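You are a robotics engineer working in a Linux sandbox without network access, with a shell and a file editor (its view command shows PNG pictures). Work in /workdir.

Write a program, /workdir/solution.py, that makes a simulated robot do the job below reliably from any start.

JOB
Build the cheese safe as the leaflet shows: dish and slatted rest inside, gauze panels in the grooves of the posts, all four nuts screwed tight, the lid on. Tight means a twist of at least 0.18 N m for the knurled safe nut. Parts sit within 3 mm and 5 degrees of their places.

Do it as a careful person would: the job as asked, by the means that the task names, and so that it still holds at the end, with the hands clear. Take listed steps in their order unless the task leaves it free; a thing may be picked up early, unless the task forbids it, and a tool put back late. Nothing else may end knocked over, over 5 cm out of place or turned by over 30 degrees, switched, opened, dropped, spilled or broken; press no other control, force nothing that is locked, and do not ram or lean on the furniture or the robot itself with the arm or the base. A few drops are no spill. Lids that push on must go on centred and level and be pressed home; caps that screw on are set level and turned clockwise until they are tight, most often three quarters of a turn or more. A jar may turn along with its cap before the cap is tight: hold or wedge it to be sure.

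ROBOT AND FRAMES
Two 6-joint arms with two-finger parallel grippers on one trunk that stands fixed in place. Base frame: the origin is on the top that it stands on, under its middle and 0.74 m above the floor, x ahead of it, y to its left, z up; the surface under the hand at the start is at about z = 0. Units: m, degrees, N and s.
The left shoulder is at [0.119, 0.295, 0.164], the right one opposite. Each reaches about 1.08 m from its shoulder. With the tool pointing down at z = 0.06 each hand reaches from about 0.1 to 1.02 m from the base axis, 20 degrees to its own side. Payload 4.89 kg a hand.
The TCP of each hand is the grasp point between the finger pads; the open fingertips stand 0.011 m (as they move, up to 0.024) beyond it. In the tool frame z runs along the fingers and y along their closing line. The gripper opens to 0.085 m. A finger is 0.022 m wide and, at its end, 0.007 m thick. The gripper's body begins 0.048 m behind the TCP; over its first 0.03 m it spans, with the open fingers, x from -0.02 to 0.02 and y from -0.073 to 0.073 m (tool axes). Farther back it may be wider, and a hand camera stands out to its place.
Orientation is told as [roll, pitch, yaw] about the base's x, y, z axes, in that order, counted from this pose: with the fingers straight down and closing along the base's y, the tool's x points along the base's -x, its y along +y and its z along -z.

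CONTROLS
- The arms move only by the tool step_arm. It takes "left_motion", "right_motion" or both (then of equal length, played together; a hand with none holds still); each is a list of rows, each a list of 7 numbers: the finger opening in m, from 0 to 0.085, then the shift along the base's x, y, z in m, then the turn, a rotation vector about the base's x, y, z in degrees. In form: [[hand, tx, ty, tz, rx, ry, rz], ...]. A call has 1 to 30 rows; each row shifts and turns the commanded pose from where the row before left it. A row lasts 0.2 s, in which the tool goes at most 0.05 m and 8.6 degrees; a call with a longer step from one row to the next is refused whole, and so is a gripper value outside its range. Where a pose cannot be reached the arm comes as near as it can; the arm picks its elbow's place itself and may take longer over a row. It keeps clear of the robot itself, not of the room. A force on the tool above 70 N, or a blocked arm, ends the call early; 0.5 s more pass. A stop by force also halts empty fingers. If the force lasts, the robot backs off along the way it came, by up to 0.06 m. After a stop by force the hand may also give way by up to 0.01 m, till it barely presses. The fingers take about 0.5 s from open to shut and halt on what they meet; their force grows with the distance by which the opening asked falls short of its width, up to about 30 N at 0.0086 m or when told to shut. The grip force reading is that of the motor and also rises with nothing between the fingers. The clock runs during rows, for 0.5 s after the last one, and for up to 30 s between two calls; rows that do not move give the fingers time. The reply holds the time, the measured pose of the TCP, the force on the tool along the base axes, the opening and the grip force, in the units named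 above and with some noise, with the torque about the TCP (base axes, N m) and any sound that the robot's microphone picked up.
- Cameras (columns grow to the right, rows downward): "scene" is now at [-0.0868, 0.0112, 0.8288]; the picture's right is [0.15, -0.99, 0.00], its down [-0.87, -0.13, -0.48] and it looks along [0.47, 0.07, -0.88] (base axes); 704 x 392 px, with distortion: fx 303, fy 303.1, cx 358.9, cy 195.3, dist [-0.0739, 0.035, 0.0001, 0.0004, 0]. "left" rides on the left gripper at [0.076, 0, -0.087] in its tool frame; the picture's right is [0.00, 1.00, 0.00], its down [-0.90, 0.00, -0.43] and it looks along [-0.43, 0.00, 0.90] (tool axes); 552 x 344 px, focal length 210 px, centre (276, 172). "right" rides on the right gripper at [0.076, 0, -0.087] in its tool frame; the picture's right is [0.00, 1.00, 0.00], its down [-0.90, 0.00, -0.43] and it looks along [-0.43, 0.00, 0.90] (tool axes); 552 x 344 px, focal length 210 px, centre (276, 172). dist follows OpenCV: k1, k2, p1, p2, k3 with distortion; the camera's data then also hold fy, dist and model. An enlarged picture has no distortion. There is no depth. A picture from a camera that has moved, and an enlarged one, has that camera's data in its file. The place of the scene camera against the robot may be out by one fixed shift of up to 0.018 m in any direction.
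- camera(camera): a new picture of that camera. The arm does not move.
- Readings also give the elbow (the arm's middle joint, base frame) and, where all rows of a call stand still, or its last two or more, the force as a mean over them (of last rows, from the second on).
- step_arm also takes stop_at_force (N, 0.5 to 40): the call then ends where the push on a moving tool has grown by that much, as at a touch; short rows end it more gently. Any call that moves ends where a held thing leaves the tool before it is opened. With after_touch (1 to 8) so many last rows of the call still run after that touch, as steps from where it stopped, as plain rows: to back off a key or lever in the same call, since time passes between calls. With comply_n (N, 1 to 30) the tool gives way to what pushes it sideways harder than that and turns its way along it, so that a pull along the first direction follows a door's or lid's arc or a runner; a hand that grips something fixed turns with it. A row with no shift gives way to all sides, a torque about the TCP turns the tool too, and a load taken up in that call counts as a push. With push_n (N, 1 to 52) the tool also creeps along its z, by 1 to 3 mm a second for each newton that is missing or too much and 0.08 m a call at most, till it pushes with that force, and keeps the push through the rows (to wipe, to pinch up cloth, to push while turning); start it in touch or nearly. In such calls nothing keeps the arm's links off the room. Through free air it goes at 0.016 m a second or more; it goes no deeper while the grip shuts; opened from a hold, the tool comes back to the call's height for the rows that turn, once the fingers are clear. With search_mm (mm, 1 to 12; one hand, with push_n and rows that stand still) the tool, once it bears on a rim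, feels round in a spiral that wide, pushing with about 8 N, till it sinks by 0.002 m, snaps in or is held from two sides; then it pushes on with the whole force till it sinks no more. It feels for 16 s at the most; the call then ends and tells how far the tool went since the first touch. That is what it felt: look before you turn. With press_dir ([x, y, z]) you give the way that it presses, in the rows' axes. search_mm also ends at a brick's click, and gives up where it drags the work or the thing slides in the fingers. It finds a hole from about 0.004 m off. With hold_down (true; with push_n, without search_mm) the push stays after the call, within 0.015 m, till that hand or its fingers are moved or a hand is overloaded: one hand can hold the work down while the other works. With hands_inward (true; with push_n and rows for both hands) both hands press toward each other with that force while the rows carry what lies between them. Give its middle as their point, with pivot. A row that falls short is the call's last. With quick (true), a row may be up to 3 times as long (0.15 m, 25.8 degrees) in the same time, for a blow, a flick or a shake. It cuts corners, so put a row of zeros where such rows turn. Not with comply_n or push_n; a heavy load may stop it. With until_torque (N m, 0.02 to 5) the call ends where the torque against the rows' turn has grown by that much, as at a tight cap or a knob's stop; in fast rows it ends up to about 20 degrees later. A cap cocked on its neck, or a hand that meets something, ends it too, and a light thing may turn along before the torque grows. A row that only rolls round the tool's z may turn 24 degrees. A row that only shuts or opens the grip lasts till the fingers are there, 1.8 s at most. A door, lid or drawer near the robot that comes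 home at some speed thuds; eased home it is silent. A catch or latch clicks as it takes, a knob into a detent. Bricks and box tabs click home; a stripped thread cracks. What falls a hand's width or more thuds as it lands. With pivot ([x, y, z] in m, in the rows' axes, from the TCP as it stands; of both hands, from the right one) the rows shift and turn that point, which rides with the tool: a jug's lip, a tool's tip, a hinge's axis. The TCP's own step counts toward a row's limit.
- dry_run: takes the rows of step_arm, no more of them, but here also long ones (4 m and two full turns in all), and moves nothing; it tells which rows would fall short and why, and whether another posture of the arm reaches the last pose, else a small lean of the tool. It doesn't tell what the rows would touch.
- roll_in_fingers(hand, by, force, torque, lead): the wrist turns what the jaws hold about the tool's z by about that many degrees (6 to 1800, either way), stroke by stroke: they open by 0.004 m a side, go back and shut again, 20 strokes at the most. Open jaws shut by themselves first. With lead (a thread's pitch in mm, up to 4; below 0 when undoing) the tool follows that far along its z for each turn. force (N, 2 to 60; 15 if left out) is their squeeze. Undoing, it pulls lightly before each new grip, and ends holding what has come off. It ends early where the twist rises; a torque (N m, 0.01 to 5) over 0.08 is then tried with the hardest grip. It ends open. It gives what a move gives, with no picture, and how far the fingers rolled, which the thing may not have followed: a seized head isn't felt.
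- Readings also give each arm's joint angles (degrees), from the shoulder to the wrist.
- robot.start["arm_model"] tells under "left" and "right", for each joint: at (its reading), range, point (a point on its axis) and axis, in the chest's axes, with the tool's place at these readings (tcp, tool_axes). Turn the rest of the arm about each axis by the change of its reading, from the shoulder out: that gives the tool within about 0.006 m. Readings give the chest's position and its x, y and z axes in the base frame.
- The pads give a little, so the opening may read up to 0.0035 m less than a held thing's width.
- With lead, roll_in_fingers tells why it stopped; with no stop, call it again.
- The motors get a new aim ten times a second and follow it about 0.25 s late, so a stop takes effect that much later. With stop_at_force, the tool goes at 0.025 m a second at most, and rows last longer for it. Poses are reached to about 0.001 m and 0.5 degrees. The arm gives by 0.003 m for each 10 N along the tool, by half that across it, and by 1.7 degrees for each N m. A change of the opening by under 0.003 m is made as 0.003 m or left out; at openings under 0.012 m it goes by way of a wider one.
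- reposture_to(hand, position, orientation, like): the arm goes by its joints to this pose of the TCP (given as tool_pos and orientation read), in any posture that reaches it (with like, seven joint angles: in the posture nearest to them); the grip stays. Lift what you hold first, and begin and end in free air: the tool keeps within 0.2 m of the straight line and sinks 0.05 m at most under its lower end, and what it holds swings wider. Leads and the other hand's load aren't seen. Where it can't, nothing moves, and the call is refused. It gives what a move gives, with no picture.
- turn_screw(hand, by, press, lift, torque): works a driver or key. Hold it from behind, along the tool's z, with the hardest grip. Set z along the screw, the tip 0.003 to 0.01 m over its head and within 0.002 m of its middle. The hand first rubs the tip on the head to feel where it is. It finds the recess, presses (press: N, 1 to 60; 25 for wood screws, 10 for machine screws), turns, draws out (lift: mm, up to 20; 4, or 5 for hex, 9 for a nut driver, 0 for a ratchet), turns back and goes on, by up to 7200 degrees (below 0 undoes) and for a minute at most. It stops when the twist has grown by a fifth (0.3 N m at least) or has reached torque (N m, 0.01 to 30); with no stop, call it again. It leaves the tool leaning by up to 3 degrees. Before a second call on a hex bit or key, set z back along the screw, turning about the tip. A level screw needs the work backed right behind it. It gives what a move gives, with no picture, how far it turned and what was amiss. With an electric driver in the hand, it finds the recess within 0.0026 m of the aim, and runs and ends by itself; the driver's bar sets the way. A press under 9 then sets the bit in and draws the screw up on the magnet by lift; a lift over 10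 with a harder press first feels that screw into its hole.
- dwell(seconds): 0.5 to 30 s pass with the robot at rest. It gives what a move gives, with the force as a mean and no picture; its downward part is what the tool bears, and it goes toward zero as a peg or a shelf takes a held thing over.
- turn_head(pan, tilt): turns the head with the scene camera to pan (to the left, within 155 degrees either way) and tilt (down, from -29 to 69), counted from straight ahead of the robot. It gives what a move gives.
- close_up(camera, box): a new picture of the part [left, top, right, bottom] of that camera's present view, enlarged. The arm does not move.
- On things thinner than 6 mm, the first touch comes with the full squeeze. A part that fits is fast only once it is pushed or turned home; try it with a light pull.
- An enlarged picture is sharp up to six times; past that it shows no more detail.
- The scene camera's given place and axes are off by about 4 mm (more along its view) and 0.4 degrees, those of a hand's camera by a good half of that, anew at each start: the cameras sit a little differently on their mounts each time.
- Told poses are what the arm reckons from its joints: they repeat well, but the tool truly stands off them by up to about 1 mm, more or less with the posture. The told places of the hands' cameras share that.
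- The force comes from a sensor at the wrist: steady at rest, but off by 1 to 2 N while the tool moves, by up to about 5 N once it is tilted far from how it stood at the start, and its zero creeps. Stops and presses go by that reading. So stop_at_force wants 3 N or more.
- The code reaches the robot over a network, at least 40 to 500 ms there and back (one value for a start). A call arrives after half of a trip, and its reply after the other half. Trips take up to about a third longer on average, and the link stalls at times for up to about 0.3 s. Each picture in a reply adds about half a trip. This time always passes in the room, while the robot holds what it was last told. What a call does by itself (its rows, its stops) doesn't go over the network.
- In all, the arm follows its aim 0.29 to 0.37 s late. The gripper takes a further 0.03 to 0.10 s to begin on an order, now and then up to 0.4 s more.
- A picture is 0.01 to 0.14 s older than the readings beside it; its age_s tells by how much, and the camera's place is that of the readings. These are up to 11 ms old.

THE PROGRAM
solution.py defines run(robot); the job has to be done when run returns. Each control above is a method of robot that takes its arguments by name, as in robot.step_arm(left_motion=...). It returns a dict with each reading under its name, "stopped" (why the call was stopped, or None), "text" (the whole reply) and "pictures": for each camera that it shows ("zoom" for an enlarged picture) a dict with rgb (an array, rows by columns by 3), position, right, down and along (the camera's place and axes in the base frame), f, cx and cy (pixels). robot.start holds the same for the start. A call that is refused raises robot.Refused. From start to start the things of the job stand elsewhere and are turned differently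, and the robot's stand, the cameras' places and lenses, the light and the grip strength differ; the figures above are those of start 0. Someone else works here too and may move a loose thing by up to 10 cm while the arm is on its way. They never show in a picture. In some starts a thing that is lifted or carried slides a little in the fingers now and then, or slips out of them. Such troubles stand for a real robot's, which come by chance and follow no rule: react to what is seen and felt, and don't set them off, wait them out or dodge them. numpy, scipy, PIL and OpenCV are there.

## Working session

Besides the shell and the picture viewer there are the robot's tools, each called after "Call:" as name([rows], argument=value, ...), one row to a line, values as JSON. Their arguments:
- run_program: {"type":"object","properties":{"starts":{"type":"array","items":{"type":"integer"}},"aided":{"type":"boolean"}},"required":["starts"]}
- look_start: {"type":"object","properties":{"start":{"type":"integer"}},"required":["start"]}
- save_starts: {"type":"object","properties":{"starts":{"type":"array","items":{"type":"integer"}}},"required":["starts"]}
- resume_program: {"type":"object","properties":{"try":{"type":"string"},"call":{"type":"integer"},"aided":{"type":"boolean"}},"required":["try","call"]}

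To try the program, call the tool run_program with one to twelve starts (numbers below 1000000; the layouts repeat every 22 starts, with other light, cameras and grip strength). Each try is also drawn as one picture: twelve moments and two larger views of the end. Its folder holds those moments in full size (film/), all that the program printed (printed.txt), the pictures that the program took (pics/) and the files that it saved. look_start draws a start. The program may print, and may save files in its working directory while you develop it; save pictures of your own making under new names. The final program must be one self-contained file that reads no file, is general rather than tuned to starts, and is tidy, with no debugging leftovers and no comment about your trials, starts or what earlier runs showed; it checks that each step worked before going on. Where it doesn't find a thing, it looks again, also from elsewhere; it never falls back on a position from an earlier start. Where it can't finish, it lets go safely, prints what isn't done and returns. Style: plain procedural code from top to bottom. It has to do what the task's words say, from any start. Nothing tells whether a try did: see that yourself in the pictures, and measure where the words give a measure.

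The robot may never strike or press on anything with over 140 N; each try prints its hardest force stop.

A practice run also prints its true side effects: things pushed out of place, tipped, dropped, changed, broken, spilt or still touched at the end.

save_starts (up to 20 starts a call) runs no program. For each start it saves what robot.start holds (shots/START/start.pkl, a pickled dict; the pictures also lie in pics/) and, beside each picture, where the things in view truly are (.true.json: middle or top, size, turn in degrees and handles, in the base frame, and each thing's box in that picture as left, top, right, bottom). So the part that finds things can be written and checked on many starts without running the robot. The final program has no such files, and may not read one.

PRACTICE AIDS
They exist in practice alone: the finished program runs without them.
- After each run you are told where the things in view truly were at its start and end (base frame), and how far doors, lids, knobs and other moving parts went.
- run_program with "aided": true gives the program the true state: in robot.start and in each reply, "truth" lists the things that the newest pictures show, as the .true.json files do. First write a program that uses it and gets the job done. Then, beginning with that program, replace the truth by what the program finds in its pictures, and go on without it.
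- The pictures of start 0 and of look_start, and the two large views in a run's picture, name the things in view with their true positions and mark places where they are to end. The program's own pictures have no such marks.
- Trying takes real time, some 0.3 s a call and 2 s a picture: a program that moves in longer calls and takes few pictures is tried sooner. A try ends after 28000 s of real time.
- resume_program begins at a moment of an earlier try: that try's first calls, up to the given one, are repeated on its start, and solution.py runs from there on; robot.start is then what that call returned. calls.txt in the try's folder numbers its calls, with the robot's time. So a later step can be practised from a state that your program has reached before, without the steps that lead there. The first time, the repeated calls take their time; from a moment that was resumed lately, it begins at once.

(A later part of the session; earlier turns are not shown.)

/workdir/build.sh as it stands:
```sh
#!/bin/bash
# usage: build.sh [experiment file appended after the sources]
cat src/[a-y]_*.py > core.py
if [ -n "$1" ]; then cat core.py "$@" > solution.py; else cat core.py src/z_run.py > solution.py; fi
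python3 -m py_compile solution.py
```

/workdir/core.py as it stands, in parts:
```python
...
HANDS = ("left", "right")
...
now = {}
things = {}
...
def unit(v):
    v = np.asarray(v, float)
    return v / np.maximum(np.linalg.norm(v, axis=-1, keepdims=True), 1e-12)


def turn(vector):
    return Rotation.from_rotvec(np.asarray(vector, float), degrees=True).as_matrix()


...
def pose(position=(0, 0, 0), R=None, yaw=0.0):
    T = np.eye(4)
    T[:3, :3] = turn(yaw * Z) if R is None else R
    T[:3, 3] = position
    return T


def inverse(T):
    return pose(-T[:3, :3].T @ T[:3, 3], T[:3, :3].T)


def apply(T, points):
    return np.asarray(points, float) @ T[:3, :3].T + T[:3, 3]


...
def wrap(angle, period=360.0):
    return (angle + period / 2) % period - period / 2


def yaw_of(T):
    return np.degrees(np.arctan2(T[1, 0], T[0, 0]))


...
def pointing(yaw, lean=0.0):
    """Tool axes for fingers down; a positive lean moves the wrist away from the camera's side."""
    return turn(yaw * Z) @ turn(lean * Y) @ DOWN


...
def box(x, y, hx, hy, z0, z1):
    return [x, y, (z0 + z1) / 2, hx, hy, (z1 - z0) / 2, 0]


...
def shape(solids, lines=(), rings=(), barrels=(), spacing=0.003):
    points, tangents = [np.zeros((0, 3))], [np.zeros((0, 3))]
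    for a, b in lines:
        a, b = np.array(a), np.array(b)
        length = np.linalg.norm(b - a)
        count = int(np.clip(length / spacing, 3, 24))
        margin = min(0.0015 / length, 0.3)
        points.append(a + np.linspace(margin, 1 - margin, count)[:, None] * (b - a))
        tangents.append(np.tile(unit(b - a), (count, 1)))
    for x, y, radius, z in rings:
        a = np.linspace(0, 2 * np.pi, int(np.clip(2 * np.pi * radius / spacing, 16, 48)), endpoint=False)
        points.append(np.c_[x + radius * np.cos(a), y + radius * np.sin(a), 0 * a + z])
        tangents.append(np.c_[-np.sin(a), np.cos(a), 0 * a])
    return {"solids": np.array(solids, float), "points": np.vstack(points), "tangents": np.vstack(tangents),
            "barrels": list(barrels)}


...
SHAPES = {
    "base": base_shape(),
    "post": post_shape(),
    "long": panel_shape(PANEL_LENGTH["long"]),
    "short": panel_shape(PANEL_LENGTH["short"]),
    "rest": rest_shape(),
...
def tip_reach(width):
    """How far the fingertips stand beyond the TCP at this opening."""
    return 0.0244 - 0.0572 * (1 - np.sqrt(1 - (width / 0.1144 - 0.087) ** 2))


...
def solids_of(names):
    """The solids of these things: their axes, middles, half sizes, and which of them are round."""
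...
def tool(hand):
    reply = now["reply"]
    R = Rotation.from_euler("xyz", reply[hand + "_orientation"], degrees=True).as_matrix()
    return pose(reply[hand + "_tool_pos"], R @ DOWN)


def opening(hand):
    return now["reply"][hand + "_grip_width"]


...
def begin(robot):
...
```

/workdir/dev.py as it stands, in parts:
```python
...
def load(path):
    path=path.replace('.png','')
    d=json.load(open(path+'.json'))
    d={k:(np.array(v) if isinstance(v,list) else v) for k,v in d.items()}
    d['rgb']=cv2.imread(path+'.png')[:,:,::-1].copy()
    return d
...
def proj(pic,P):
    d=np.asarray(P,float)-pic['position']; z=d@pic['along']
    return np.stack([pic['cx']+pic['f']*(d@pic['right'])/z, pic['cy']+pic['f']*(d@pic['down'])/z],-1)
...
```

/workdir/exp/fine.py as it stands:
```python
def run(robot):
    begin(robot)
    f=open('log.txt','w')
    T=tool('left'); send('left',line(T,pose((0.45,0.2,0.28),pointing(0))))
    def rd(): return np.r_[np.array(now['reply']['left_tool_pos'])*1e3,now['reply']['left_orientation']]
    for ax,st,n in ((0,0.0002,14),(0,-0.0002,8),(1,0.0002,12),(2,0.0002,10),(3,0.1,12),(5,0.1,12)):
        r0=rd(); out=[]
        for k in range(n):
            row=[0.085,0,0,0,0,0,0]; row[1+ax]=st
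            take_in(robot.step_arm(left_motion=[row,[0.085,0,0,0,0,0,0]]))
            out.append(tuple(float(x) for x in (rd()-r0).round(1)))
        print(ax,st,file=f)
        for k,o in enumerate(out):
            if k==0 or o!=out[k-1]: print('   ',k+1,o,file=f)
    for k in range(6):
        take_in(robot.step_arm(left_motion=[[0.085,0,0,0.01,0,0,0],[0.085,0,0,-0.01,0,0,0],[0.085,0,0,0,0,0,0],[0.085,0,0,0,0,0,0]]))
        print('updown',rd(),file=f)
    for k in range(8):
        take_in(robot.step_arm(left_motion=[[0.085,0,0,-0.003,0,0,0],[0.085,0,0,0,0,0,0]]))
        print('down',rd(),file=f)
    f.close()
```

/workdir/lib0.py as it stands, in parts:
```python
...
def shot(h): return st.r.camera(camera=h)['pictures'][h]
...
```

View /workdir/v/a.png

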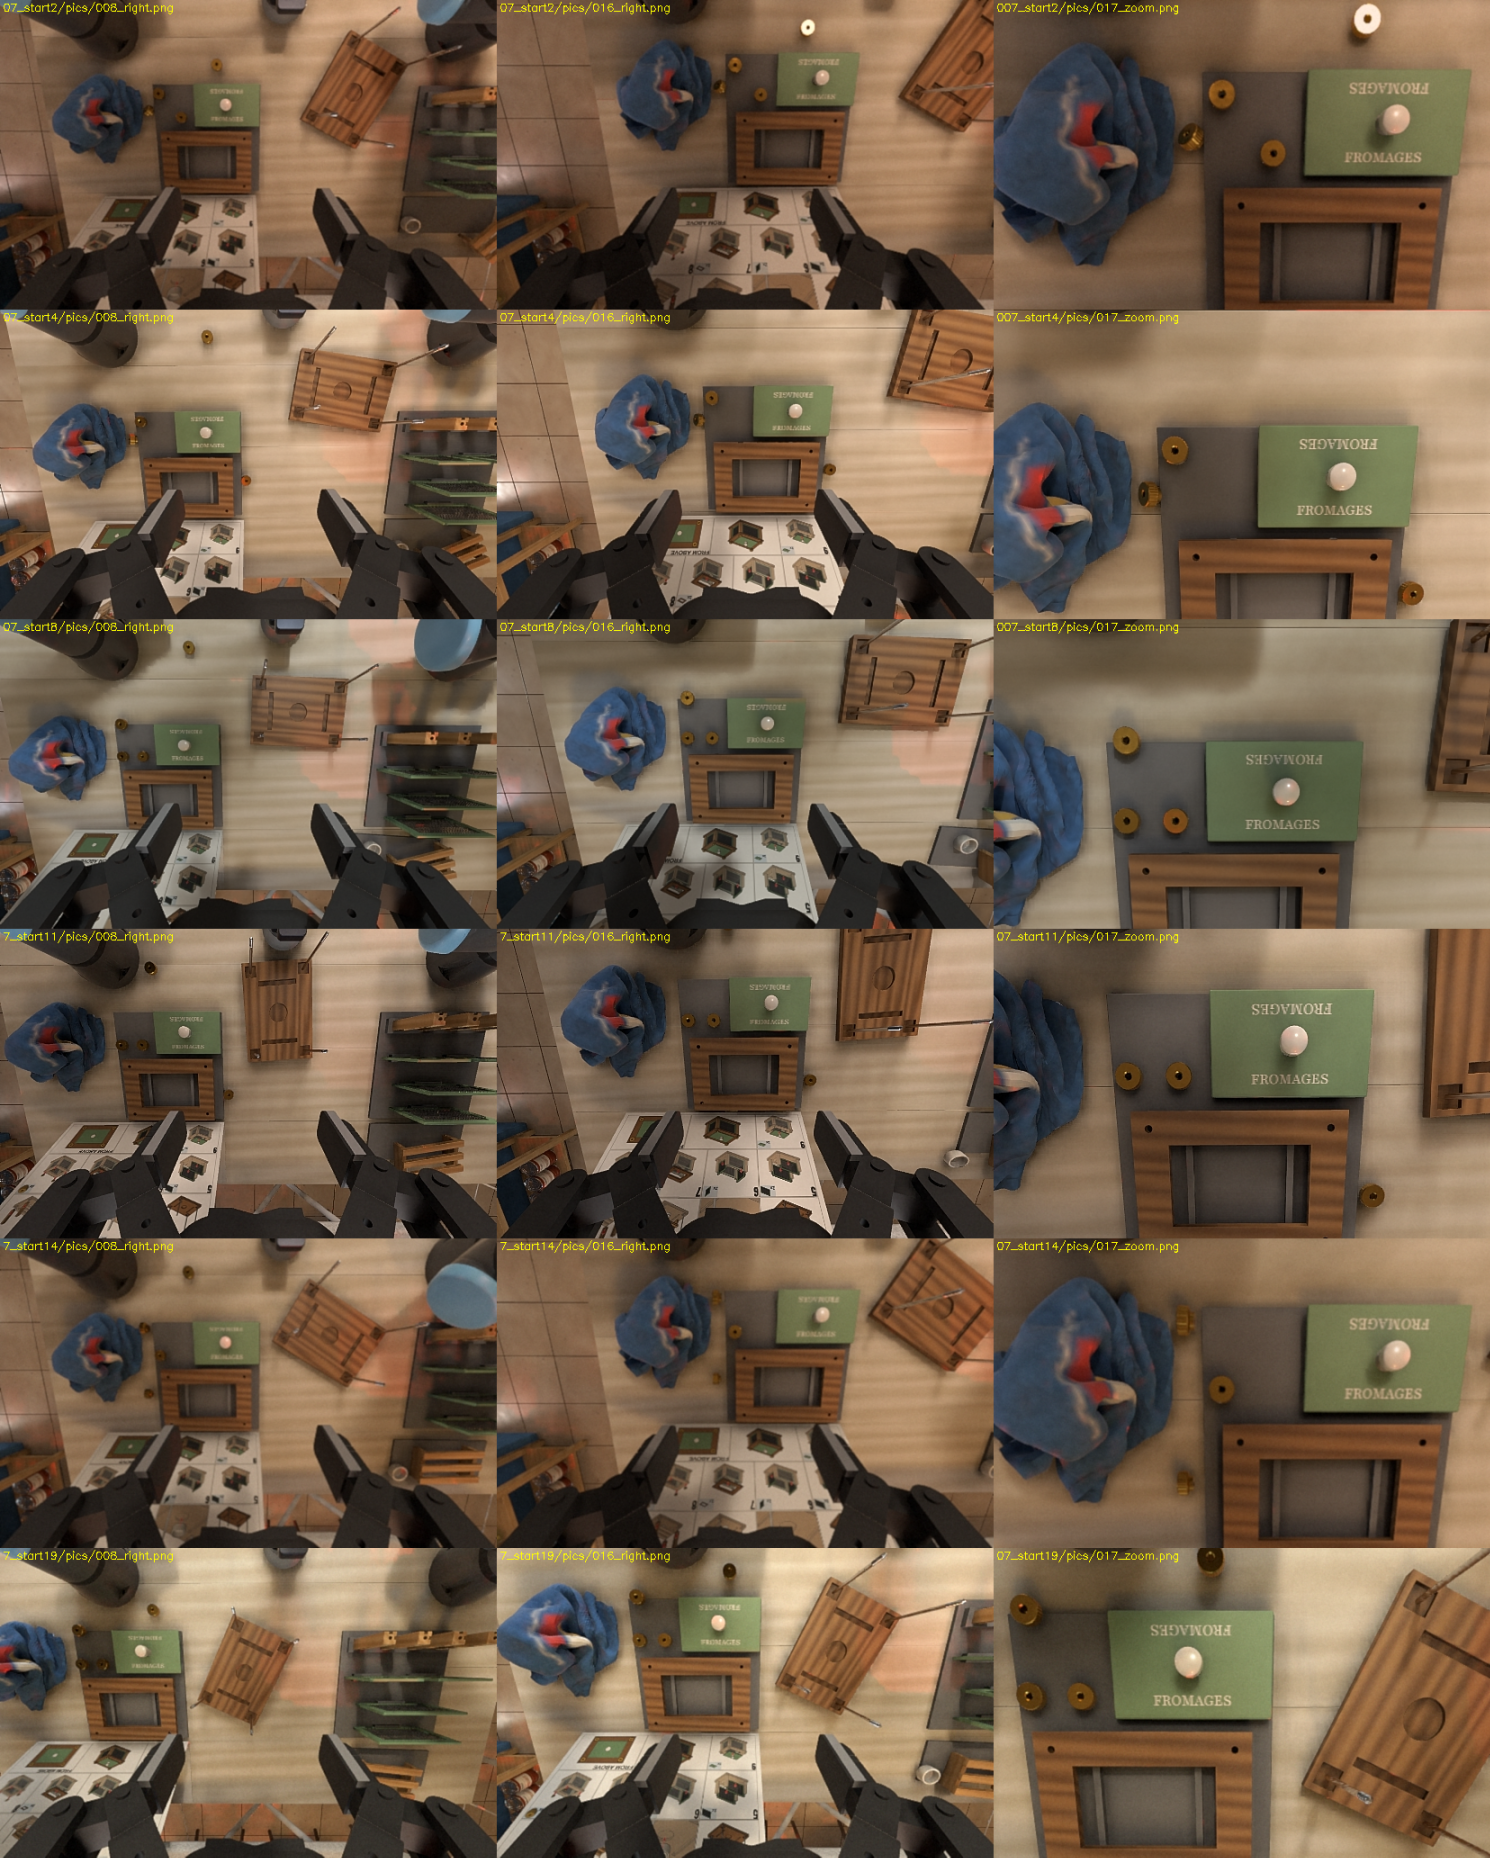

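```bash
cd /workdir
cat > t_col.py <<'E'
from core import *
import pickle,json
from dev import load,proj
for s in range(0,8):
    d=pickle.load(open(f'shots/{s}/start.pkl','rb')); now['reply']=d
    o=[]
    for h in HANDS:
        p=d['pictures'][h]; C=pose(p['position'],np.c_[p['right'],p['down'],p['along']]); M=inverse(tool(h))@C
        o.append((M[:3,3].round(4),M[:3,2].round(4)))
    print(s,o)
import glob
def feat(c): 
    l=np.log(c+8.); return np.array([l.mean(),l[0]-l[1],l[1]-l[2]])
for s in (2,4,6,8,11,14,15,17,19,21):
    f=sorted(glob.glob(f'runs/007_start{s}/pics/*_right.png'))[1]; p=load(f)
    T={}
    for c in ('scene','left','right'):
        for t in json.load(open(f'shots/{s}/pics/000_{c}.true.json'))['things']: T.setdefault(t['name'],[]).append(t)
    def col(P):
        uv=proj(p,np.array(P)).astype(int).reshape(-1,2); uv=uv[(uv[:,0]<552)&(uv[:,0]>=0)&(uv[:,1]>=0)]; return np.median(p['rgb'][uv[:,1],uv[:,0]],0)
    fr=np.array(T['safe top frame'][0]['centre']); tab=col([[fr[0]+a,fr[1]+b,0] for a in(0,.04,.08) for b in (.22,.26,.3)])
    b=T['cheese safe base'][0]; B=pose(np.array(b['centre'])*[1,1,0],yaw=b['yaw'])
    r={'base':col(apply(B,[[x,y,.02] for x in(-.04,.04) for y in(-.05,-.02,.02,.05)])),'frame':col([fr+[-.06,y,.006] for y in(-.05,0,.05)]),
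       'lid':col([fr+[-.144,.052+y,-.004] for y in(-.06,.06)]),'board':col([fr+[0,0,-.016]]),'cloth':col([fr+[-.12,-.24,.02]])}
    print(s,tab,feat(tab).round(2),' '.join(f'{k}{(feat(v)-feat(tab)).round(2)}' for k,v in r.items()))
E
python3 t_col.py
```

```text
0 [(array([ 0.0753,  0.    , -0.0874]), array([-4.293e-01, -1.000e-04,  9.032e-01])), (array([ 0.0748,  0.    , -0.0871]), array([-0.4299, -0.0011,  0.9028]))]
1 [(array([ 0.0757,  0.0002, -0.0874]), array([-0.43  , -0.001 ,  0.9029])), (array([ 0.0749, -0.0005, -0.087 ]), array([-4.298e-01, -2.000e-04,  9.030e-01]))]
2 [(array([ 0.0757,  0.0004, -0.0871]), array([-0.4307, -0.0015,  0.9025])), (array([ 0.0752,  0.0002, -0.087 ]), array([-0.4312, -0.002 ,  0.9022]))]
3 [(array([ 0.0754,  0.    , -0.0873]), array([-4.304e-01, -2.000e-04,  9.027e-01])), (array([ 0.0753, -0.0006, -0.0868]), array([-0.4299, -0.0015,  0.9029]))]
4 [(array([ 0.0756,  0.0001, -0.0874]), array([-4.325e-01, -2.000e-04,  9.016e-01])), (array([ 0.075 ,  0.0003, -0.0872]), array([-4.324e-01,  1.000e-04,  9.017e-01]))]
5 [(array([ 0.0756,  0.0002, -0.0873]), array([-0.4295, -0.0016,  0.9031])), (array([ 0.0755, -0.0005, -0.0871]), array([-4.298e-01, -8.000e-04,  9.029e-01]))]
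6 [(array([ 0.0754, -0.0001, -0.0875]), array([-4.322e-01, -4.000e-04,  9.017e-01])), (array([ 0.0754, -0.001 , -0.0871]), array([-4.329e-01, -2.000e-04,  9.014e-01]))]
7 [(array([ 0.0758,  0.    , -0.0873]), array([-0.4295,  0.    ,  0.9031])), (array([ 0.0757,  0.0007, -0.0872]), array([-4.299e-01, -2.000e-04,  9.029e-01]))]
2 [175. 135. 102.] [4.96 0.25 0.26] base[-0.55  0.25  0.17] frame[-0.82  0.23  0.29] lid[-0.4  -0.24  0.14] board[-0.76 -0.05 -0.08] cloth[-0.7   0.08  0.21]
4 [204. 171. 138.] [5.18 0.17 0.2 ] base[-0.49  0.21  0.2 ] frame[-0.65  0.26  0.28] lid[-0.47 -0.22  0.18] board[-0.65 -0.02 -0.08] cloth[-0.67  0.11  0.3 ]
6 [230. 199. 149.] [5.29 0.14 0.28] base[-0.44  0.24  0.09] frame[-0.63  0.25  0.25] lid[-0.37 -0.22  0.11] board[-0.69 -0.01 -0.08] cloth[-0.04 -0.04 -0.17]
8 [169. 152. 128.] [5.05 0.1  0.16] base[-0.45  0.17  0.11] frame[-0.68  0.25  0.29] lid[-0.61 -0.23  0.19] board[-0.58 -0.04 -0.09] cloth[-0.36  0.06  0.23]
11 [151. 127. 102.] [4.89 0.16 0.2 ] base[-0.51  0.22  0.19] frame[-0.67  0.23  0.28] lid[-0.41 -0.25  0.15] board[-0.73 -0.03 -0.09] cloth[-0.27 -0.04 -0.07]
14 [179. 144. 110.] [5.01 0.21 0.25] base[-0.52  0.21  0.15] frame[-0.67  0.25  0.25] lid[-0.4  -0.23  0.14] board[-0.73 -0.04 -0.04] cloth[-0.71  0.09  0.11]
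15 [189. 154. 118.] [5.07 0.2  0.25] base[-0.74  0.26  0.22] frame[-0.63  0.27  0.25] lid[-0.42 -0.26  0.14] board[-0.61 -0.06 -0.09] cloth[-0.84  0.12  0.29]
17 [149. 121.  93.] [4.84 0.2  0.24] base[-0.58  0.19  0.15] frame[-0.51  0.21  0.24] lid[-0.3  -0.26  0.15] board[-0.5  -0.05 -0.09] cloth[-0.85  0.07  0.23]
19 [155. 127.  91.] [4.86 0.19 0.31] base[-0.35  0.18  0.15] frame[-0.33  0.21  0.22] lid[-0.17 -0.27  0.1 ] board[-0.3  -0.07 -0.14] cloth[-0.2  -0.07 -0.1 ]
21 [143. 123.  93.] [4.84 0.14 0.26] base[-0.39  0.23  0.13] frame[-0.51  0.21  0.22] lid[-0.25 -0.29  0.09] board[-0.45 -0.09 -0.14] cloth[-0.53 -0.03 -0.09]
```

```bash
cd /workdir; cat > src/d_see.py <<'E'
# ---------------------------------------------------------------- pictures

CAMERA = pose((0.0755, 0, -0.0872), np.c_[(0, 1, 0), (-0.9026, 0, -0.4305), (-0.4305, 0, 0.9026)])
FOCAL, COLUMNS, ROWS = 210.3, 552, 344

# Colours as log brightness, log red over green and log green over blue, counted from the table's: middle and spread.
COLOURS = {
    "brown": ((-0.55, 0.23, 0.22), (0.45, 0.09, 0.20)),
    "pine": ((-0.20, 0.20, 0.35), (0.50, 0.12, 0.20)),
    "green": ((-0.45, -0.27, 0.13), (0.60, 0.13, 0.20)),
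    "grey": ((-0.75, -0.06, -0.11), (0.45, 0.09, 0.13)),
    "blue": ((-0.80, -0.65, -0.60), (0.80, 0.35, 0.28)),
}


def as_picture(hand, shot):
    return {"hand": hand, "told": pose(shot["position"], np.c_[shot["right"], shot["down"], shot["along"]]),
            "f": shot["f"], "centre": np.array([shot["cx"], shot["cy"]]) - 0.5, "tool": tool(hand),
            "width": opening(hand), "log": np.log(shot["rgb"].astype(np.float32) + 8), "blurred": {}}


def picture(hand, points=None, most=5.0):
    """A new picture from a hand's camera, enlarged as far as it still shows these points."""
    if points is not None:
        local = apply(inverse(tool(hand) @ CAMERA @ now["mount"][hand]), points)
        size = np.array([COLUMNS, ROWS])
        uv = np.clip(FOCAL * local[:, :2] / np.maximum(local[:, 2:], 0.02) + size / 2, 0, size)
        half = size / 2 * max(((uv.max(0) - uv.min(0)) / size).max(), 1 / most)
        if half[0] < 0.45 * COLUMNS:
            middle = np.clip((uv.max(0) + uv.min(0)) / 2, half, size - half)
            frame = [int(round(v)) for v in (*(middle - half), *(middle + half))]
            return as_picture(hand, now["robot"].close_up(camera=hand, box=frame)["pictures"]["zoom"])
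    return as_picture(hand, now["robot"].camera(camera=hand)["pictures"][hand])


def bounds(kind, T, margin):
    """The corners of a box round a part."""
    solids = SHAPES[kind]["solids"]
    low, high = (solids[:, :3] - solids[:, 3:6]).min(0) - margin, (solids[:, :3] + solids[:, 3:6]).max(0) + margin
    return apply(T, np.stack(np.meshgrid(*np.c_[low, high]), -1).reshape(-1, 3))


def viewpoint(target, distance, yaw, lean, above=0.25):
    """The tool pose from which the camera has the target at this distance, clear of the fingers."""
    R = pointing(yaw, lean)
    return pose(target - R @ apply(CAMERA, distance * unit([0, -above, 1])), R)


def camera_of(pic):
    return pic["told"] @ now["mount"][pic["hand"]]


def project(pic, points):
    local = apply(inverse(camera_of(pic)), points)
    return pic["f"] * local[..., :2] / np.maximum(local[..., 2:], 1e-3) + pic["centre"]


def on_plane(pic, uv, z):
    """The points at height z that these pixels show."""
    C = camera_of(pic)
    uv = (np.asarray(uv, float) - pic["centre"]) / pic["f"]
    rays = np.concatenate([uv, np.ones_like(uv[..., :1])], -1) @ C[:3, :3].T
    return C[:3, 3] + rays * ((z - C[2, 3]) / np.minimum(rays[..., 2:], -1e-3))


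def in_frame(uv, margin=2):
    return (uv[..., 0] > margin) & (uv[..., 0] < COLUMNS - 1 - margin) & (uv[..., 1] > margin) & (uv[..., 1] < ROWS - 1 - margin)


def sample(image, uv):
    return cv2.remap(image, uv.astype(np.float32), None, cv2.INTER_LINEAR, borderMode=cv2.BORDER_REPLICATE)


def blurred(pic, sigma):
    if sigma not in pic["blurred"]:
        pic["blurred"][sigma] = cv2.GaussianBlur(pic["log"], (0, 0), sigma)
    return pic["blurred"][sigma]


def finger_solids(pic):
    """Boxes round the fingers and the gripper's body, as they stood for this picture."""
    w, tip = pic["width"] / 2, tip_reach(pic["width"])
    rows = [box(0, 0, 0.022, 0.042, -0.11, -0.047)]
    for s in (-1, 1):
        rows += [box(0, s * (w + 0.0035), 0.012, 0.0043, tip - 0.04, tip + 0.001),
                 box(0, s * (w + 0.0065), 0.0095, 0.0075, tip - 0.04, tip - 0.004),
                 box(0, s * (w + 0.015), 0.017, 0.018, tip - 0.062, tip - 0.036),
                 box(0, s * (w / 2 + 0.036), 0.021, w / 2 + 0.03, -0.1, tip - 0.052)]
    rows = np.array(rows)
    return np.tile(pic["tool"][:3, :3], (len(rows), 1, 1)), apply(pic["tool"], rows[:, :3]), rows[:, 3:6], rows[:, 6] > 0


def hidden(eye, points, solids):
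    """Which of these points the solids hide from the eye."""
    axes, middle, half, is_round = solids
    if not len(middle):
        return np.zeros(len(points), bool)
    half = (half - 0.0006)[:, None]
    origin = (eye - middle)[:, None] @ axes
    ray = (points - eye)[None] @ axes + 1e-12
    near, far = np.minimum((-half - origin) / ray, (half - origin) / ray), np.maximum((-half - origin) / ray, (half - origin) / ray)
    a, b = (ray[..., :2] ** 2).sum(2), (ray[..., :2] * origin[..., :2]).sum(2)
    root = b * b - a * ((origin[..., :2] ** 2).sum(2) - half[..., 0] ** 2)
    near[is_round, :, 0] = np.where(root > 0, (-b - np.sqrt(np.abs(root))) / a, 9)[is_round]
    far[is_round, :, 0] = ((-b + np.sqrt(np.abs(root))) / a)[is_round]
    near, far = near.max(2), far.min(2)
    return ((near < far) & (near < 1) & (far > 0)).any(0)


# ---------------------------------------------------------------- fitting a part's edges

def edges_in_view(kind, T, pic, others, keep=None):
    """The edge points of a part that this picture can show, and for each the direction across its edge."""
    model, eye = SHAPES[kind], camera_of(pic)[:3, 3]
    points, tangents = [model["points"]], [model["tangents"]]
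    for x, y, radius, z0, z1 in model["barrels"]:
        to_eye = (apply(inverse(T), eye) - (x, y, 0)) * (1, 1, 0)
        lean = radius / max(np.linalg.norm(to_eye), radius * 1.01)
        heights = np.linspace(z0, z1, int(np.clip((z1 - z0) / 0.002, 3, 12)))
        for s in (-1, 1):
            rim = (x, y, 0) + radius * (lean * unit(to_eye) + s * np.sqrt(1 - lean ** 2) * np.cross(Z, unit(to_eye)))
            points.append(rim + heights[:, None] * Z)
            tangents.append(np.tile(Z, (len(heights), 1)))
    points, tangents = np.vstack(points), np.vstack(tangents)
    if keep is not None:
        points, tangents = points[keep(points)], tangents[keep(points)]
    points, tangents = apply(T, points), tangents @ T[:3, :3].T
    across = np.cross(unit(points - eye), tangents)
    own = model["solids"]
    own = np.tile(T[:3, :3], (len(own), 1, 1)), apply(T, own[:, :3]), own[:, 3:6], own[:, 6] > 0
    seen = in_frame(project(pic, points), 4) & (np.linalg.norm(across, axis=1) > 0.12)
    for solids in (own, finger_solids(pic), others):
        seen[seen] = ~hidden(eye, points[seen], solids)
    return points[seen], unit(across[seen])


def edge_profiles(pic, points, across, reach):
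    """How strong an edge the picture shows at each offset from each point; also the offsets and a pixel's size."""
    eye = camera_of(pic)
    pixel = np.median((points - eye[:3, 3]) @ eye[:3, 2]) / pic["f"]
    sigma = 0.8 if reach < 14 * pixel else 1.6
    step = max(0.6 * sigma * pixel, reach / 45)
    count = int(np.ceil(max(reach, 3 * pixel) / step)) + 2
    offsets = np.arange(-count, count + 1) * step
    along = np.cross(across, unit(points - eye[:3, 3]))
    line_points = points[:, None] + offsets[None, :, None] * across[:, None]
    colour = sum(sample(blurred(pic, sigma), project(pic, line_points + k * pixel * along[:, None])) for k in (-1.5, 0, 1.5)) / 3
    slope = np.gradient(colour, axis=1) * (sigma + 0.8) * pixel / step
    brightness = slope.mean(2, keepdims=True)
    strength = np.sqrt(brightness[..., 0] ** 2 + 2 * ((slope - brightness) ** 2).sum(2))
    return strength * in_frame(project(pic, line_points)), offsets, pixel


def edge_peaks(strength, offsets, count=4):
    """The clearest few edges on each profile: their offsets, and weights from 0 to 1."""
    before, here, after = strength[:, :-2], strength[:, 1:-1], strength[:, 2:]
    floor = np.percentile(strength, 30, axis=1)[:, None]
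    height = np.where((here > before) & (here >= after), np.maximum(here - floor, 0), 0)
    where = offsets[1:-1] + 0.5 * (offsets[1] - offsets[0]) * (before - after) / np.minimum(before + after - 2 * here, -1e-9)
    best = np.argsort(-height, axis=1)[:, :count]
    height, where = np.take_along_axis(height, best, 1), np.take_along_axis(where, best, 1)
    return np.where(height > 0, where, 1.0), height ** 2 / (height ** 2 + 0.04 ** 2) * np.sqrt(height / (height[:, :1] + 1e-9))


def nudged(T, step, pivot):
    """The pose after a small shift and turn (radians) about the pivot."""
    R = Rotation.from_rotvec(step[3:6]).as_matrix()
    return pose(pivot + step[:3] + R @ (T[:3, 3] - pivot), R @ T[:3, :3])


def fit(kind, T, pics, slack, about=None, axes=None, ignore=(), keep=None, calibrate=False):
    """Fits a part's edges to the pictures. Returns its pose and the share of its edges that were found.

    slack says how far the first guess may be off: three shifts and three turns, along the given axes and about the
    given point. With calibrate, the camera's seat on its hand is fitted too.
    """
    others = solids_of([name for name in things if name not in ignore and things[name]["kind"] not in ("leaflet", "mast")])
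    pivot = apply(T, SHAPES[kind]["solids"][0, :3]) if about is None else np.array(about)
    spread = np.kron(np.eye(2), np.eye(3) if axes is None else axes) * np.r_[slack[:3], np.radians(slack[3:])]
    spread = np.block([[spread, np.zeros((6, 6))],
                       [np.zeros((6, 6)), np.diag([0.003] * 3 + [0.006] * 3) * (1 if calibrate else 1e-4)]])
    hand, total, share = pics[0]["hand"], np.zeros(12), 0.0
    chance = np.random.default_rng(0)
    for stage, reach in enumerate((None, 0.005, 0.0025, 0.0015, 0.0015)):
        views = []
        for pic in pics:
            points, across = edges_in_view(kind, T, pic, others, keep)
            if len(points) >= 8:
                C = camera_of(pic)
                effect = np.c_[across, np.cross(points - pivot, across), -across @ C[:3, :3],
                               -np.cross(points - C[:3, 3], across) @ C[:3, :3]] @ spread
                views.append((pic, points, across, effect))
        if not views:
            return T, 0.0
        effect = np.vstack([view[3] for view in views])
        if stage == 0:
            reach = min(2.2 * np.percentile(np.linalg.norm(effect, axis=1), 90), 0.02)
            step = best_guess(views, reach, chance) if reach > 0.003 else np.zeros(12)
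        else:
            profiles = [edge_profiles(pic, points, across, reach) for pic, points, across, _ in views]
            peaks = [edge_peaks(strength, offsets) for strength, offsets, _ in profiles]
            where, weight = np.vstack([p[0] for p in peaks]), np.vstack([p[1] for p in peaks])
            pixel = np.concatenate([np.full(len(p[0]), p[2]) for p in profiles])
            tolerance = np.hypot(reach / 5, 0.6 * pixel)[:, None]
            step = np.zeros(12)
            for _ in range(6):
                match = weight * np.exp(-0.5 * ((where - (effect @ step)[:, None]) / tolerance) ** 2)
                belief = match / (match.sum(1, keepdims=True) + 0.15) / (3 * tolerance) ** 2
                step = np.linalg.solve(effect.T @ (belief.sum(1)[:, None] * effect) + np.eye(12),
                                       effect.T @ (belief * where).sum(1) - total)
            share = match.max(1).mean()
        total += step
        T = nudged(T, spread[:6, :6] @ step[:6], pivot)
        pivot = pivot + spread[:3, :6] @ step[:6]
        if calibrate:
            now["mount"][hand] = now["mount"][hand] @ nudged(np.eye(4), spread[6:, 6:] @ step[6:], np.zeros(3))
    return T, share


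def best_guess(views, reach, chance):
    """Of many small changes of a pose, the one that lays most edge points on edges of the pictures."""
    tables = []
    for pic, points, across, effect in views:
        pick = slice(None, None, 1 + len(points) * len(views) // 260)
        strength, offsets, _ = edge_profiles(pic, points[pick], across[pick], reach)
        strength = np.maximum(strength - np.percentile(strength, 40, axis=1)[:, None], 0)
        tables.append((strength ** 2 / (strength ** 2 + 0.05 ** 2), offsets, effect[pick]))
    guesses = np.zeros((1, 12))
    for scatter, blur in ((1.0, 0.0012), (0.35, 0.0007), (0.12, 0.0004), (0.05, 0.0003)):
        guesses = np.vstack([guesses, guesses[chance.integers(len(guesses), size=2500)] + scatter * chance.normal(size=(2500, 12))])
        score, count = 0.0, 0
        for table, offsets, effect in tables:
            step = offsets[1] - offsets[0]
            table = cv2.GaussianBlur(table.astype(np.float32), (0, 1), blur / step)
            index = np.clip(np.round((guesses @ effect.T - offsets[0]) / step).astype(int), 0, len(offsets) - 1)
            score, count = score + table[np.arange(len(table)), index].sum(1), count + len(table)
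        guesses = guesses[np.argsort(-(score / count - 0.003 * (guesses ** 2).sum(1)))[:25]]
    return guesses[0]


# ---------------------------------------------------------------- finding a part on the table

def tints(pic):
    """The picture's colours, counted from the table's."""
    if "tints" not in pic:
        log = blurred(pic, 0.8)
        tint = np.dstack([log.mean(2), log[..., 0] - log[..., 1], log[..., 1] - log[..., 2]])
        if pic["f"] < 1.05 * FOCAL:
            places = on_plane(pic, np.dstack(np.meshgrid(np.arange(0, COLUMNS, 4), np.arange(0, ROWS, 4))), 0)
            near = tint[::4, ::4][(np.abs(places[..., 0] - 0.33) < 0.33) & (np.abs(places[..., 1] - 0.05) < 0.65)]
            warm = near[(near[:, 1] > 0.02) & (near[:, 2] > 0.04) & (near[:, 2] < 0.45)]
            if len(warm) > 800:
                now["table", pic["hand"]] = np.median(warm[warm[:, 0] > np.percentile(warm[:, 0], 55)], axis=0)
        pic["tints"] = tint - np.float32(now.get(("table", pic["hand"]), (5.0, 0.17, 0.22)))
    return pic["tints"]


def likeness(pic, colour):
    middle, spread = COLOURS[colour]
    return np.exp(-0.5 * (((tints(pic) - middle) / spread) ** 2).sum(2)).astype(np.float32)


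def ground_grid(pic, area, z, cell):
    """Points of a level grid over the area, where they lie in the picture, and which of them it shows."""
    xs, ys = np.arange(area[0], area[1], cell), np.arange(area[2], area[3], cell)
    points = np.dstack([*np.meshgrid(xs, ys, indexing="ij"), np.full((len(xs), len(ys)), z)])
    uv = project(pic, points)
    if "open" not in pic:
        coarse = np.dstack(np.meshgrid(np.arange(2, COLUMNS, 4), np.arange(2, ROWS, 4)))
        rays = np.dstack([(coarse - pic["centre"]) / pic["f"], np.ones(coarse.shape[:2])])
        C = camera_of(pic)
        covered = hidden(C[:3, 3], apply(C, 0.2 * rays.reshape(-1, 3)), finger_solids(pic)).reshape(coarse.shape[:2])
        pic["open"] = cv2.resize(np.float32(~covered), (COLUMNS, ROWS))
    return points, uv, in_frame(uv) & (sample(pic["open"], uv) > 0.9)


def search(kind, pic, area, colour, resting=None, yaws=range(0, 180, 3), count=3):
    """The likeliest poses of a part that rests in the area (x from, x to, y from, y to), from one picture."""
    resting = np.eye(4) if resting is None else resting
    model = SHAPES[kind]
    points, tangents = apply(resting, model["points"]), model["tangents"] @ resting[:3, :3].T
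    level = np.abs(tangents[:, 2]) < 0.3
    top = points[level, 2].max()
    level &= points[:, 2] > top - 0.002
    points, tangents = points[level], tangents[level]
    pick = np.linspace(0, len(points) - 1, min(len(points), 90)).astype(int)
    points, tangents = points[pick], tangents[pick]
    radius = np.hypot(points[:, 0], points[:, 1]).max()
    cell = np.clip(radius / 45, 0.001, 0.003)
    pad = int(radius / cell) + 3
    grid, uv, shown = ground_grid(pic, np.array(area) + np.array([-1, 1, -1, 1]) * pad * cell, top, cell)
    flat = cv2.GaussianBlur(sample(blurred(pic, 0.8), uv), (0, 0), 0.7)
    gx, gy = np.gradient(flat, axis=(0, 1))
    edges = []
    for a in np.radians(np.arange(12) * 15):
        normal, tangent = (np.linalg.norm(gx * np.cos(b) + gy * np.sin(b), axis=2) for b in (a, a + np.pi / 2))
        strength = np.maximum(normal - tangent, 0) * shown
        edges.append(cv2.GaussianBlur(np.float32(strength / (strength + 0.05)), (0, 0), 0.9))
    face = np.random.default_rng(0).uniform(-radius, radius, (6000, 2))
    face = np.c_[face, np.full(len(face), top - 0.003)]
    solids = model["solids"]
    local = np.abs(apply(inverse(resting), face)[:, None] - solids[:, :3]) - solids[:, 3:6]
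    face = face[(local < 0).all(2).any(1)][:40]
    paint = sample(likeness(pic, colour), uv) * shown if colour else np.float32(shown)
    size = np.array(shown.shape) - 2 * pad

    def gathered(maps, offsets):
        return sum(m[pad + i:pad + i + size[0], pad + j:pad + j + size[1]] for m, (i, j) in zip(maps, offsets)) / len(offsets)

    best, best_yaw = np.zeros(size, np.float32), np.zeros(size)
    for yaw in yaws:
        R = turn(yaw * Z)
        sector = np.round((np.degrees(np.arctan2(tangents[:, 1], tangents[:, 0])) + yaw + 90) / 15).astype(int) % 12
        score = gathered([edges[k] for k in sector], np.round((points @ R.T)[:, :2] / cell).astype(int))
        score = score * (0.1 + gathered([paint] * len(face), np.round((face @ R.T)[:, :2] / cell).astype(int)))
        best_yaw[score > best] = yaw
        best = np.maximum(best, score)
    found = []
    for _ in range(count):
        i, j = np.unravel_index(best.argmax(), best.shape)
        found.append(pose(grid[pad + i, pad + j] * (1, 1, 0), yaw=best_yaw[i, j]) @ resting)
        cv2.circle(best, (int(j), int(i)), int(0.015 / cell), 0, -1)
    return found


E
cat > src/y_dev.py <<'E'
E
rm src/y_dev.py; cat >> dev.py <<'E'
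import core,pickle
def setup(start=0):
    class Rb: pass
    r=Rb(); r.start=pickle.load(open('/workdir/shots/0/start.pkl','rb')); core.begin(r)
def lpic(path,hand,width=0.085,tool=None):
    d=load(path); p=core.as_picture(hand,d); p['tool']=p['told']@core.inverse(core.CAMERA) if tool is None else tool; p['width']=width; p['rgb']=d['rgb']; return p
def truth(s):
    T={}
    for ss in (s%22,s%22+22):
      for c in ('scene','left','right'):
        try: L=json.load(open(f'/workdir/shots/{ss}/pics/000_{c}.true.json'))['things']
        except: continue
        for t in L:
            if t['centre'] not in [u['centre'] for u in T.get(t['name'],[])]: T.setdefault(t['name'],[]).append(t)
    return T
def draw(pic,items,scale=2,im=None):
    if im is None:
        im=np.clip(np.exp(pic['log'])-8,0,255).astype(np.uint8)[:,:,::-1]
        im=cv2.resize(im,None,fx=scale,fy=scale,interpolation=cv2.INTER_CUBIC)
    for k,(kind,T) in enumerate(items):
        P,_=core.edges_in_view(kind,T,pic,core.solids_of([]))
        for u in (core.project(pic,P)+0.5)*scale-0.5: 
            x,y=int(round(u[0])),int(round(u[1])); im[y,x]=[(255,255,0),(255,0,255),(0,255,0),(0,0,255)][k%4]
            if scale>=2: im[y,x+1]=im[y,x]
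    return im
def grid(ims,cols):
    h=max(i.shape[0] for i in ims);w=max(i.shape[1] for i in ims); rows=(len(ims)+cols-1)//cols
    M=np.zeros((rows*h,cols*w,3),np.uint8)
    for k,i in enumerate(ims): M[k//cols*h:k//cols*h+i.shape[0],k%cols*w:k%cols*w+i.shape[1]]=i
    return M
E
./build.sh exp/fine.py; cat > t1.py <<'E'
from dev import *
from core import *
import time
for s in (2,4,6,8,11,14,15,17,19,21):
    setup(); tr=truth(s)
    p=lpic(sorted(glob.glob(f'runs/007_start{s}/pics/*_right.png'))[1],'right')
    out=[]
    for kind,name,col,rest,area in (('base','cheese safe base','brown',np.eye(4),(0.1,0.5,-0.25,0.3)),('frame','safe top frame','brown',pose((0,0,.018)),(0.2,0.55,-0.5,0)),('lid','cheese safe lid','green',pose((0,0,.008)),(0.1,0.5,-0.5,0))):
        t=time.time(); c=search(kind,p,area,col,rest); t1=time.time()
        r=[fit(kind,T,[p],(.003,.003,.001,.05,.05,2)) for T in c]; t2=time.time()
        k=int(np.argmax([x[1] for x in r])); T=r[k][0]; g=tr[name][0]
        out.append(f"{kind} k{k} e={((T[:2,3]-g['centre'][:2])*1e3).round(1)} {wrap(yaw_of(T)-g['yaw'],180):.1f} sh={np.round([x[1] for x in r],2)}")
    print(s,' | '.join(out),f'{t1-t:.1f} {t2-t1:.1f}')
E
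python3 t1.py
```

```text
2 base k0 e=[ 4.5 -0.1] -0.4 sh=[0.69 0.67 0.68] | frame k0 e=[ 2.5 -2. ] -0.1 sh=[0.73 0.44 0.73] | lid k1 e=[15.5  0. ] -0.9 sh=[0.64 0.66 0.45] 0.1 0.1
4 base k0 e=[-2.4  1. ] -0.1 sh=[0.74 0.73 0.74] | frame k0 e=[-2.2  1.2] 0.2 sh=[0.74 0.72 0.72] | lid k0 e=[-1.9 -0.1] 0.4 sh=[0.74 0.6  0.71] 0.1 0.1
6 base k0 e=[-2.  -4.9] -0.1 sh=[0.73 0.72 0.72] | frame k1 e=[-1.5 -4.8] 0.3 sh=[0.74 0.75 0.47] | lid k0 e=[-1.5 -5.9] 0.0 sh=[0.87 0.72 0.72] 0.1 0.1
8 base k2 e=[ 3.2 -0.6] 0.1 sh=[0.74 0.73 0.74] | frame k0 e=[ 2.7 -0.4] 0.1 sh=[0.77 0.76 0.54] | lid k0 e=[ 2.8 -1.2] 0.1 sh=[0.82 0.66 0.54] 0.1 0.1
11 base k0 e=[-2.8  1.5] 0.0 sh=[0.82 0.82 0.8 ] | frame k0 e=[-2.3  2.4] 0.4 sh=[0.75 0.5  0.74] | lid k0 e=[-2.1  0.5] 0.2 sh=[0.9  0.75 0.75] 0.1 0.1
14 base k0 e=[ 1.3 -1.8] 0.4 sh=[0.7 0.4 0.7] | frame k0 e=[ 0.8 -2.4] 0.3 sh=[0.68 0.38 0.67] | lid k0 e=[ 2.3 -2. ] 0.7 sh=[0.63 0.62 0.48] 0.1 0.1
15 base k0 e=[1.4 0.5] 0.1 sh=[0.79 0.49 0.78] | frame k1 e=[1.8 0.4] 0.2 sh=[0.45 0.7  0.27] | lid k0 e=[ 2.2 -1.2] 0.1 sh=[0.79 0.63 0.65] 0.1 0.1
17 base k0 e=[2.2 0.6] 0.5 sh=[0.81 0.8  0.8 ] | frame k0 e=[2.1 1.2] 0.2 sh=[0.73 0.47 0.71] | lid k0 e=[ 2.7 -0.4] 0.1 sh=[0.85 0.67 0.49] 0.1 0.1
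19 base k0 e=[-1.7  4.2] 0.3 sh=[0.74 0.73 0.47] | frame k0 e=[-1.5  2.8] 0.3 sh=[0.68 0.52 0.35] | lid k0 e=[-0.8  1.2] 0.2 sh=[0.81 0.7  0.65] 0.1 0.1
21 base k1 e=[4.2 1.5] 0.1 sh=[0.69 0.69 0.69] | frame k0 e=[2.7 4. ] 0.2 sh=[0.66 0.65 0.48] | lid k0 e=[4.4 2.4] -0.3 sh=[0.73 0.58 0.66] 0.1 0.1
```

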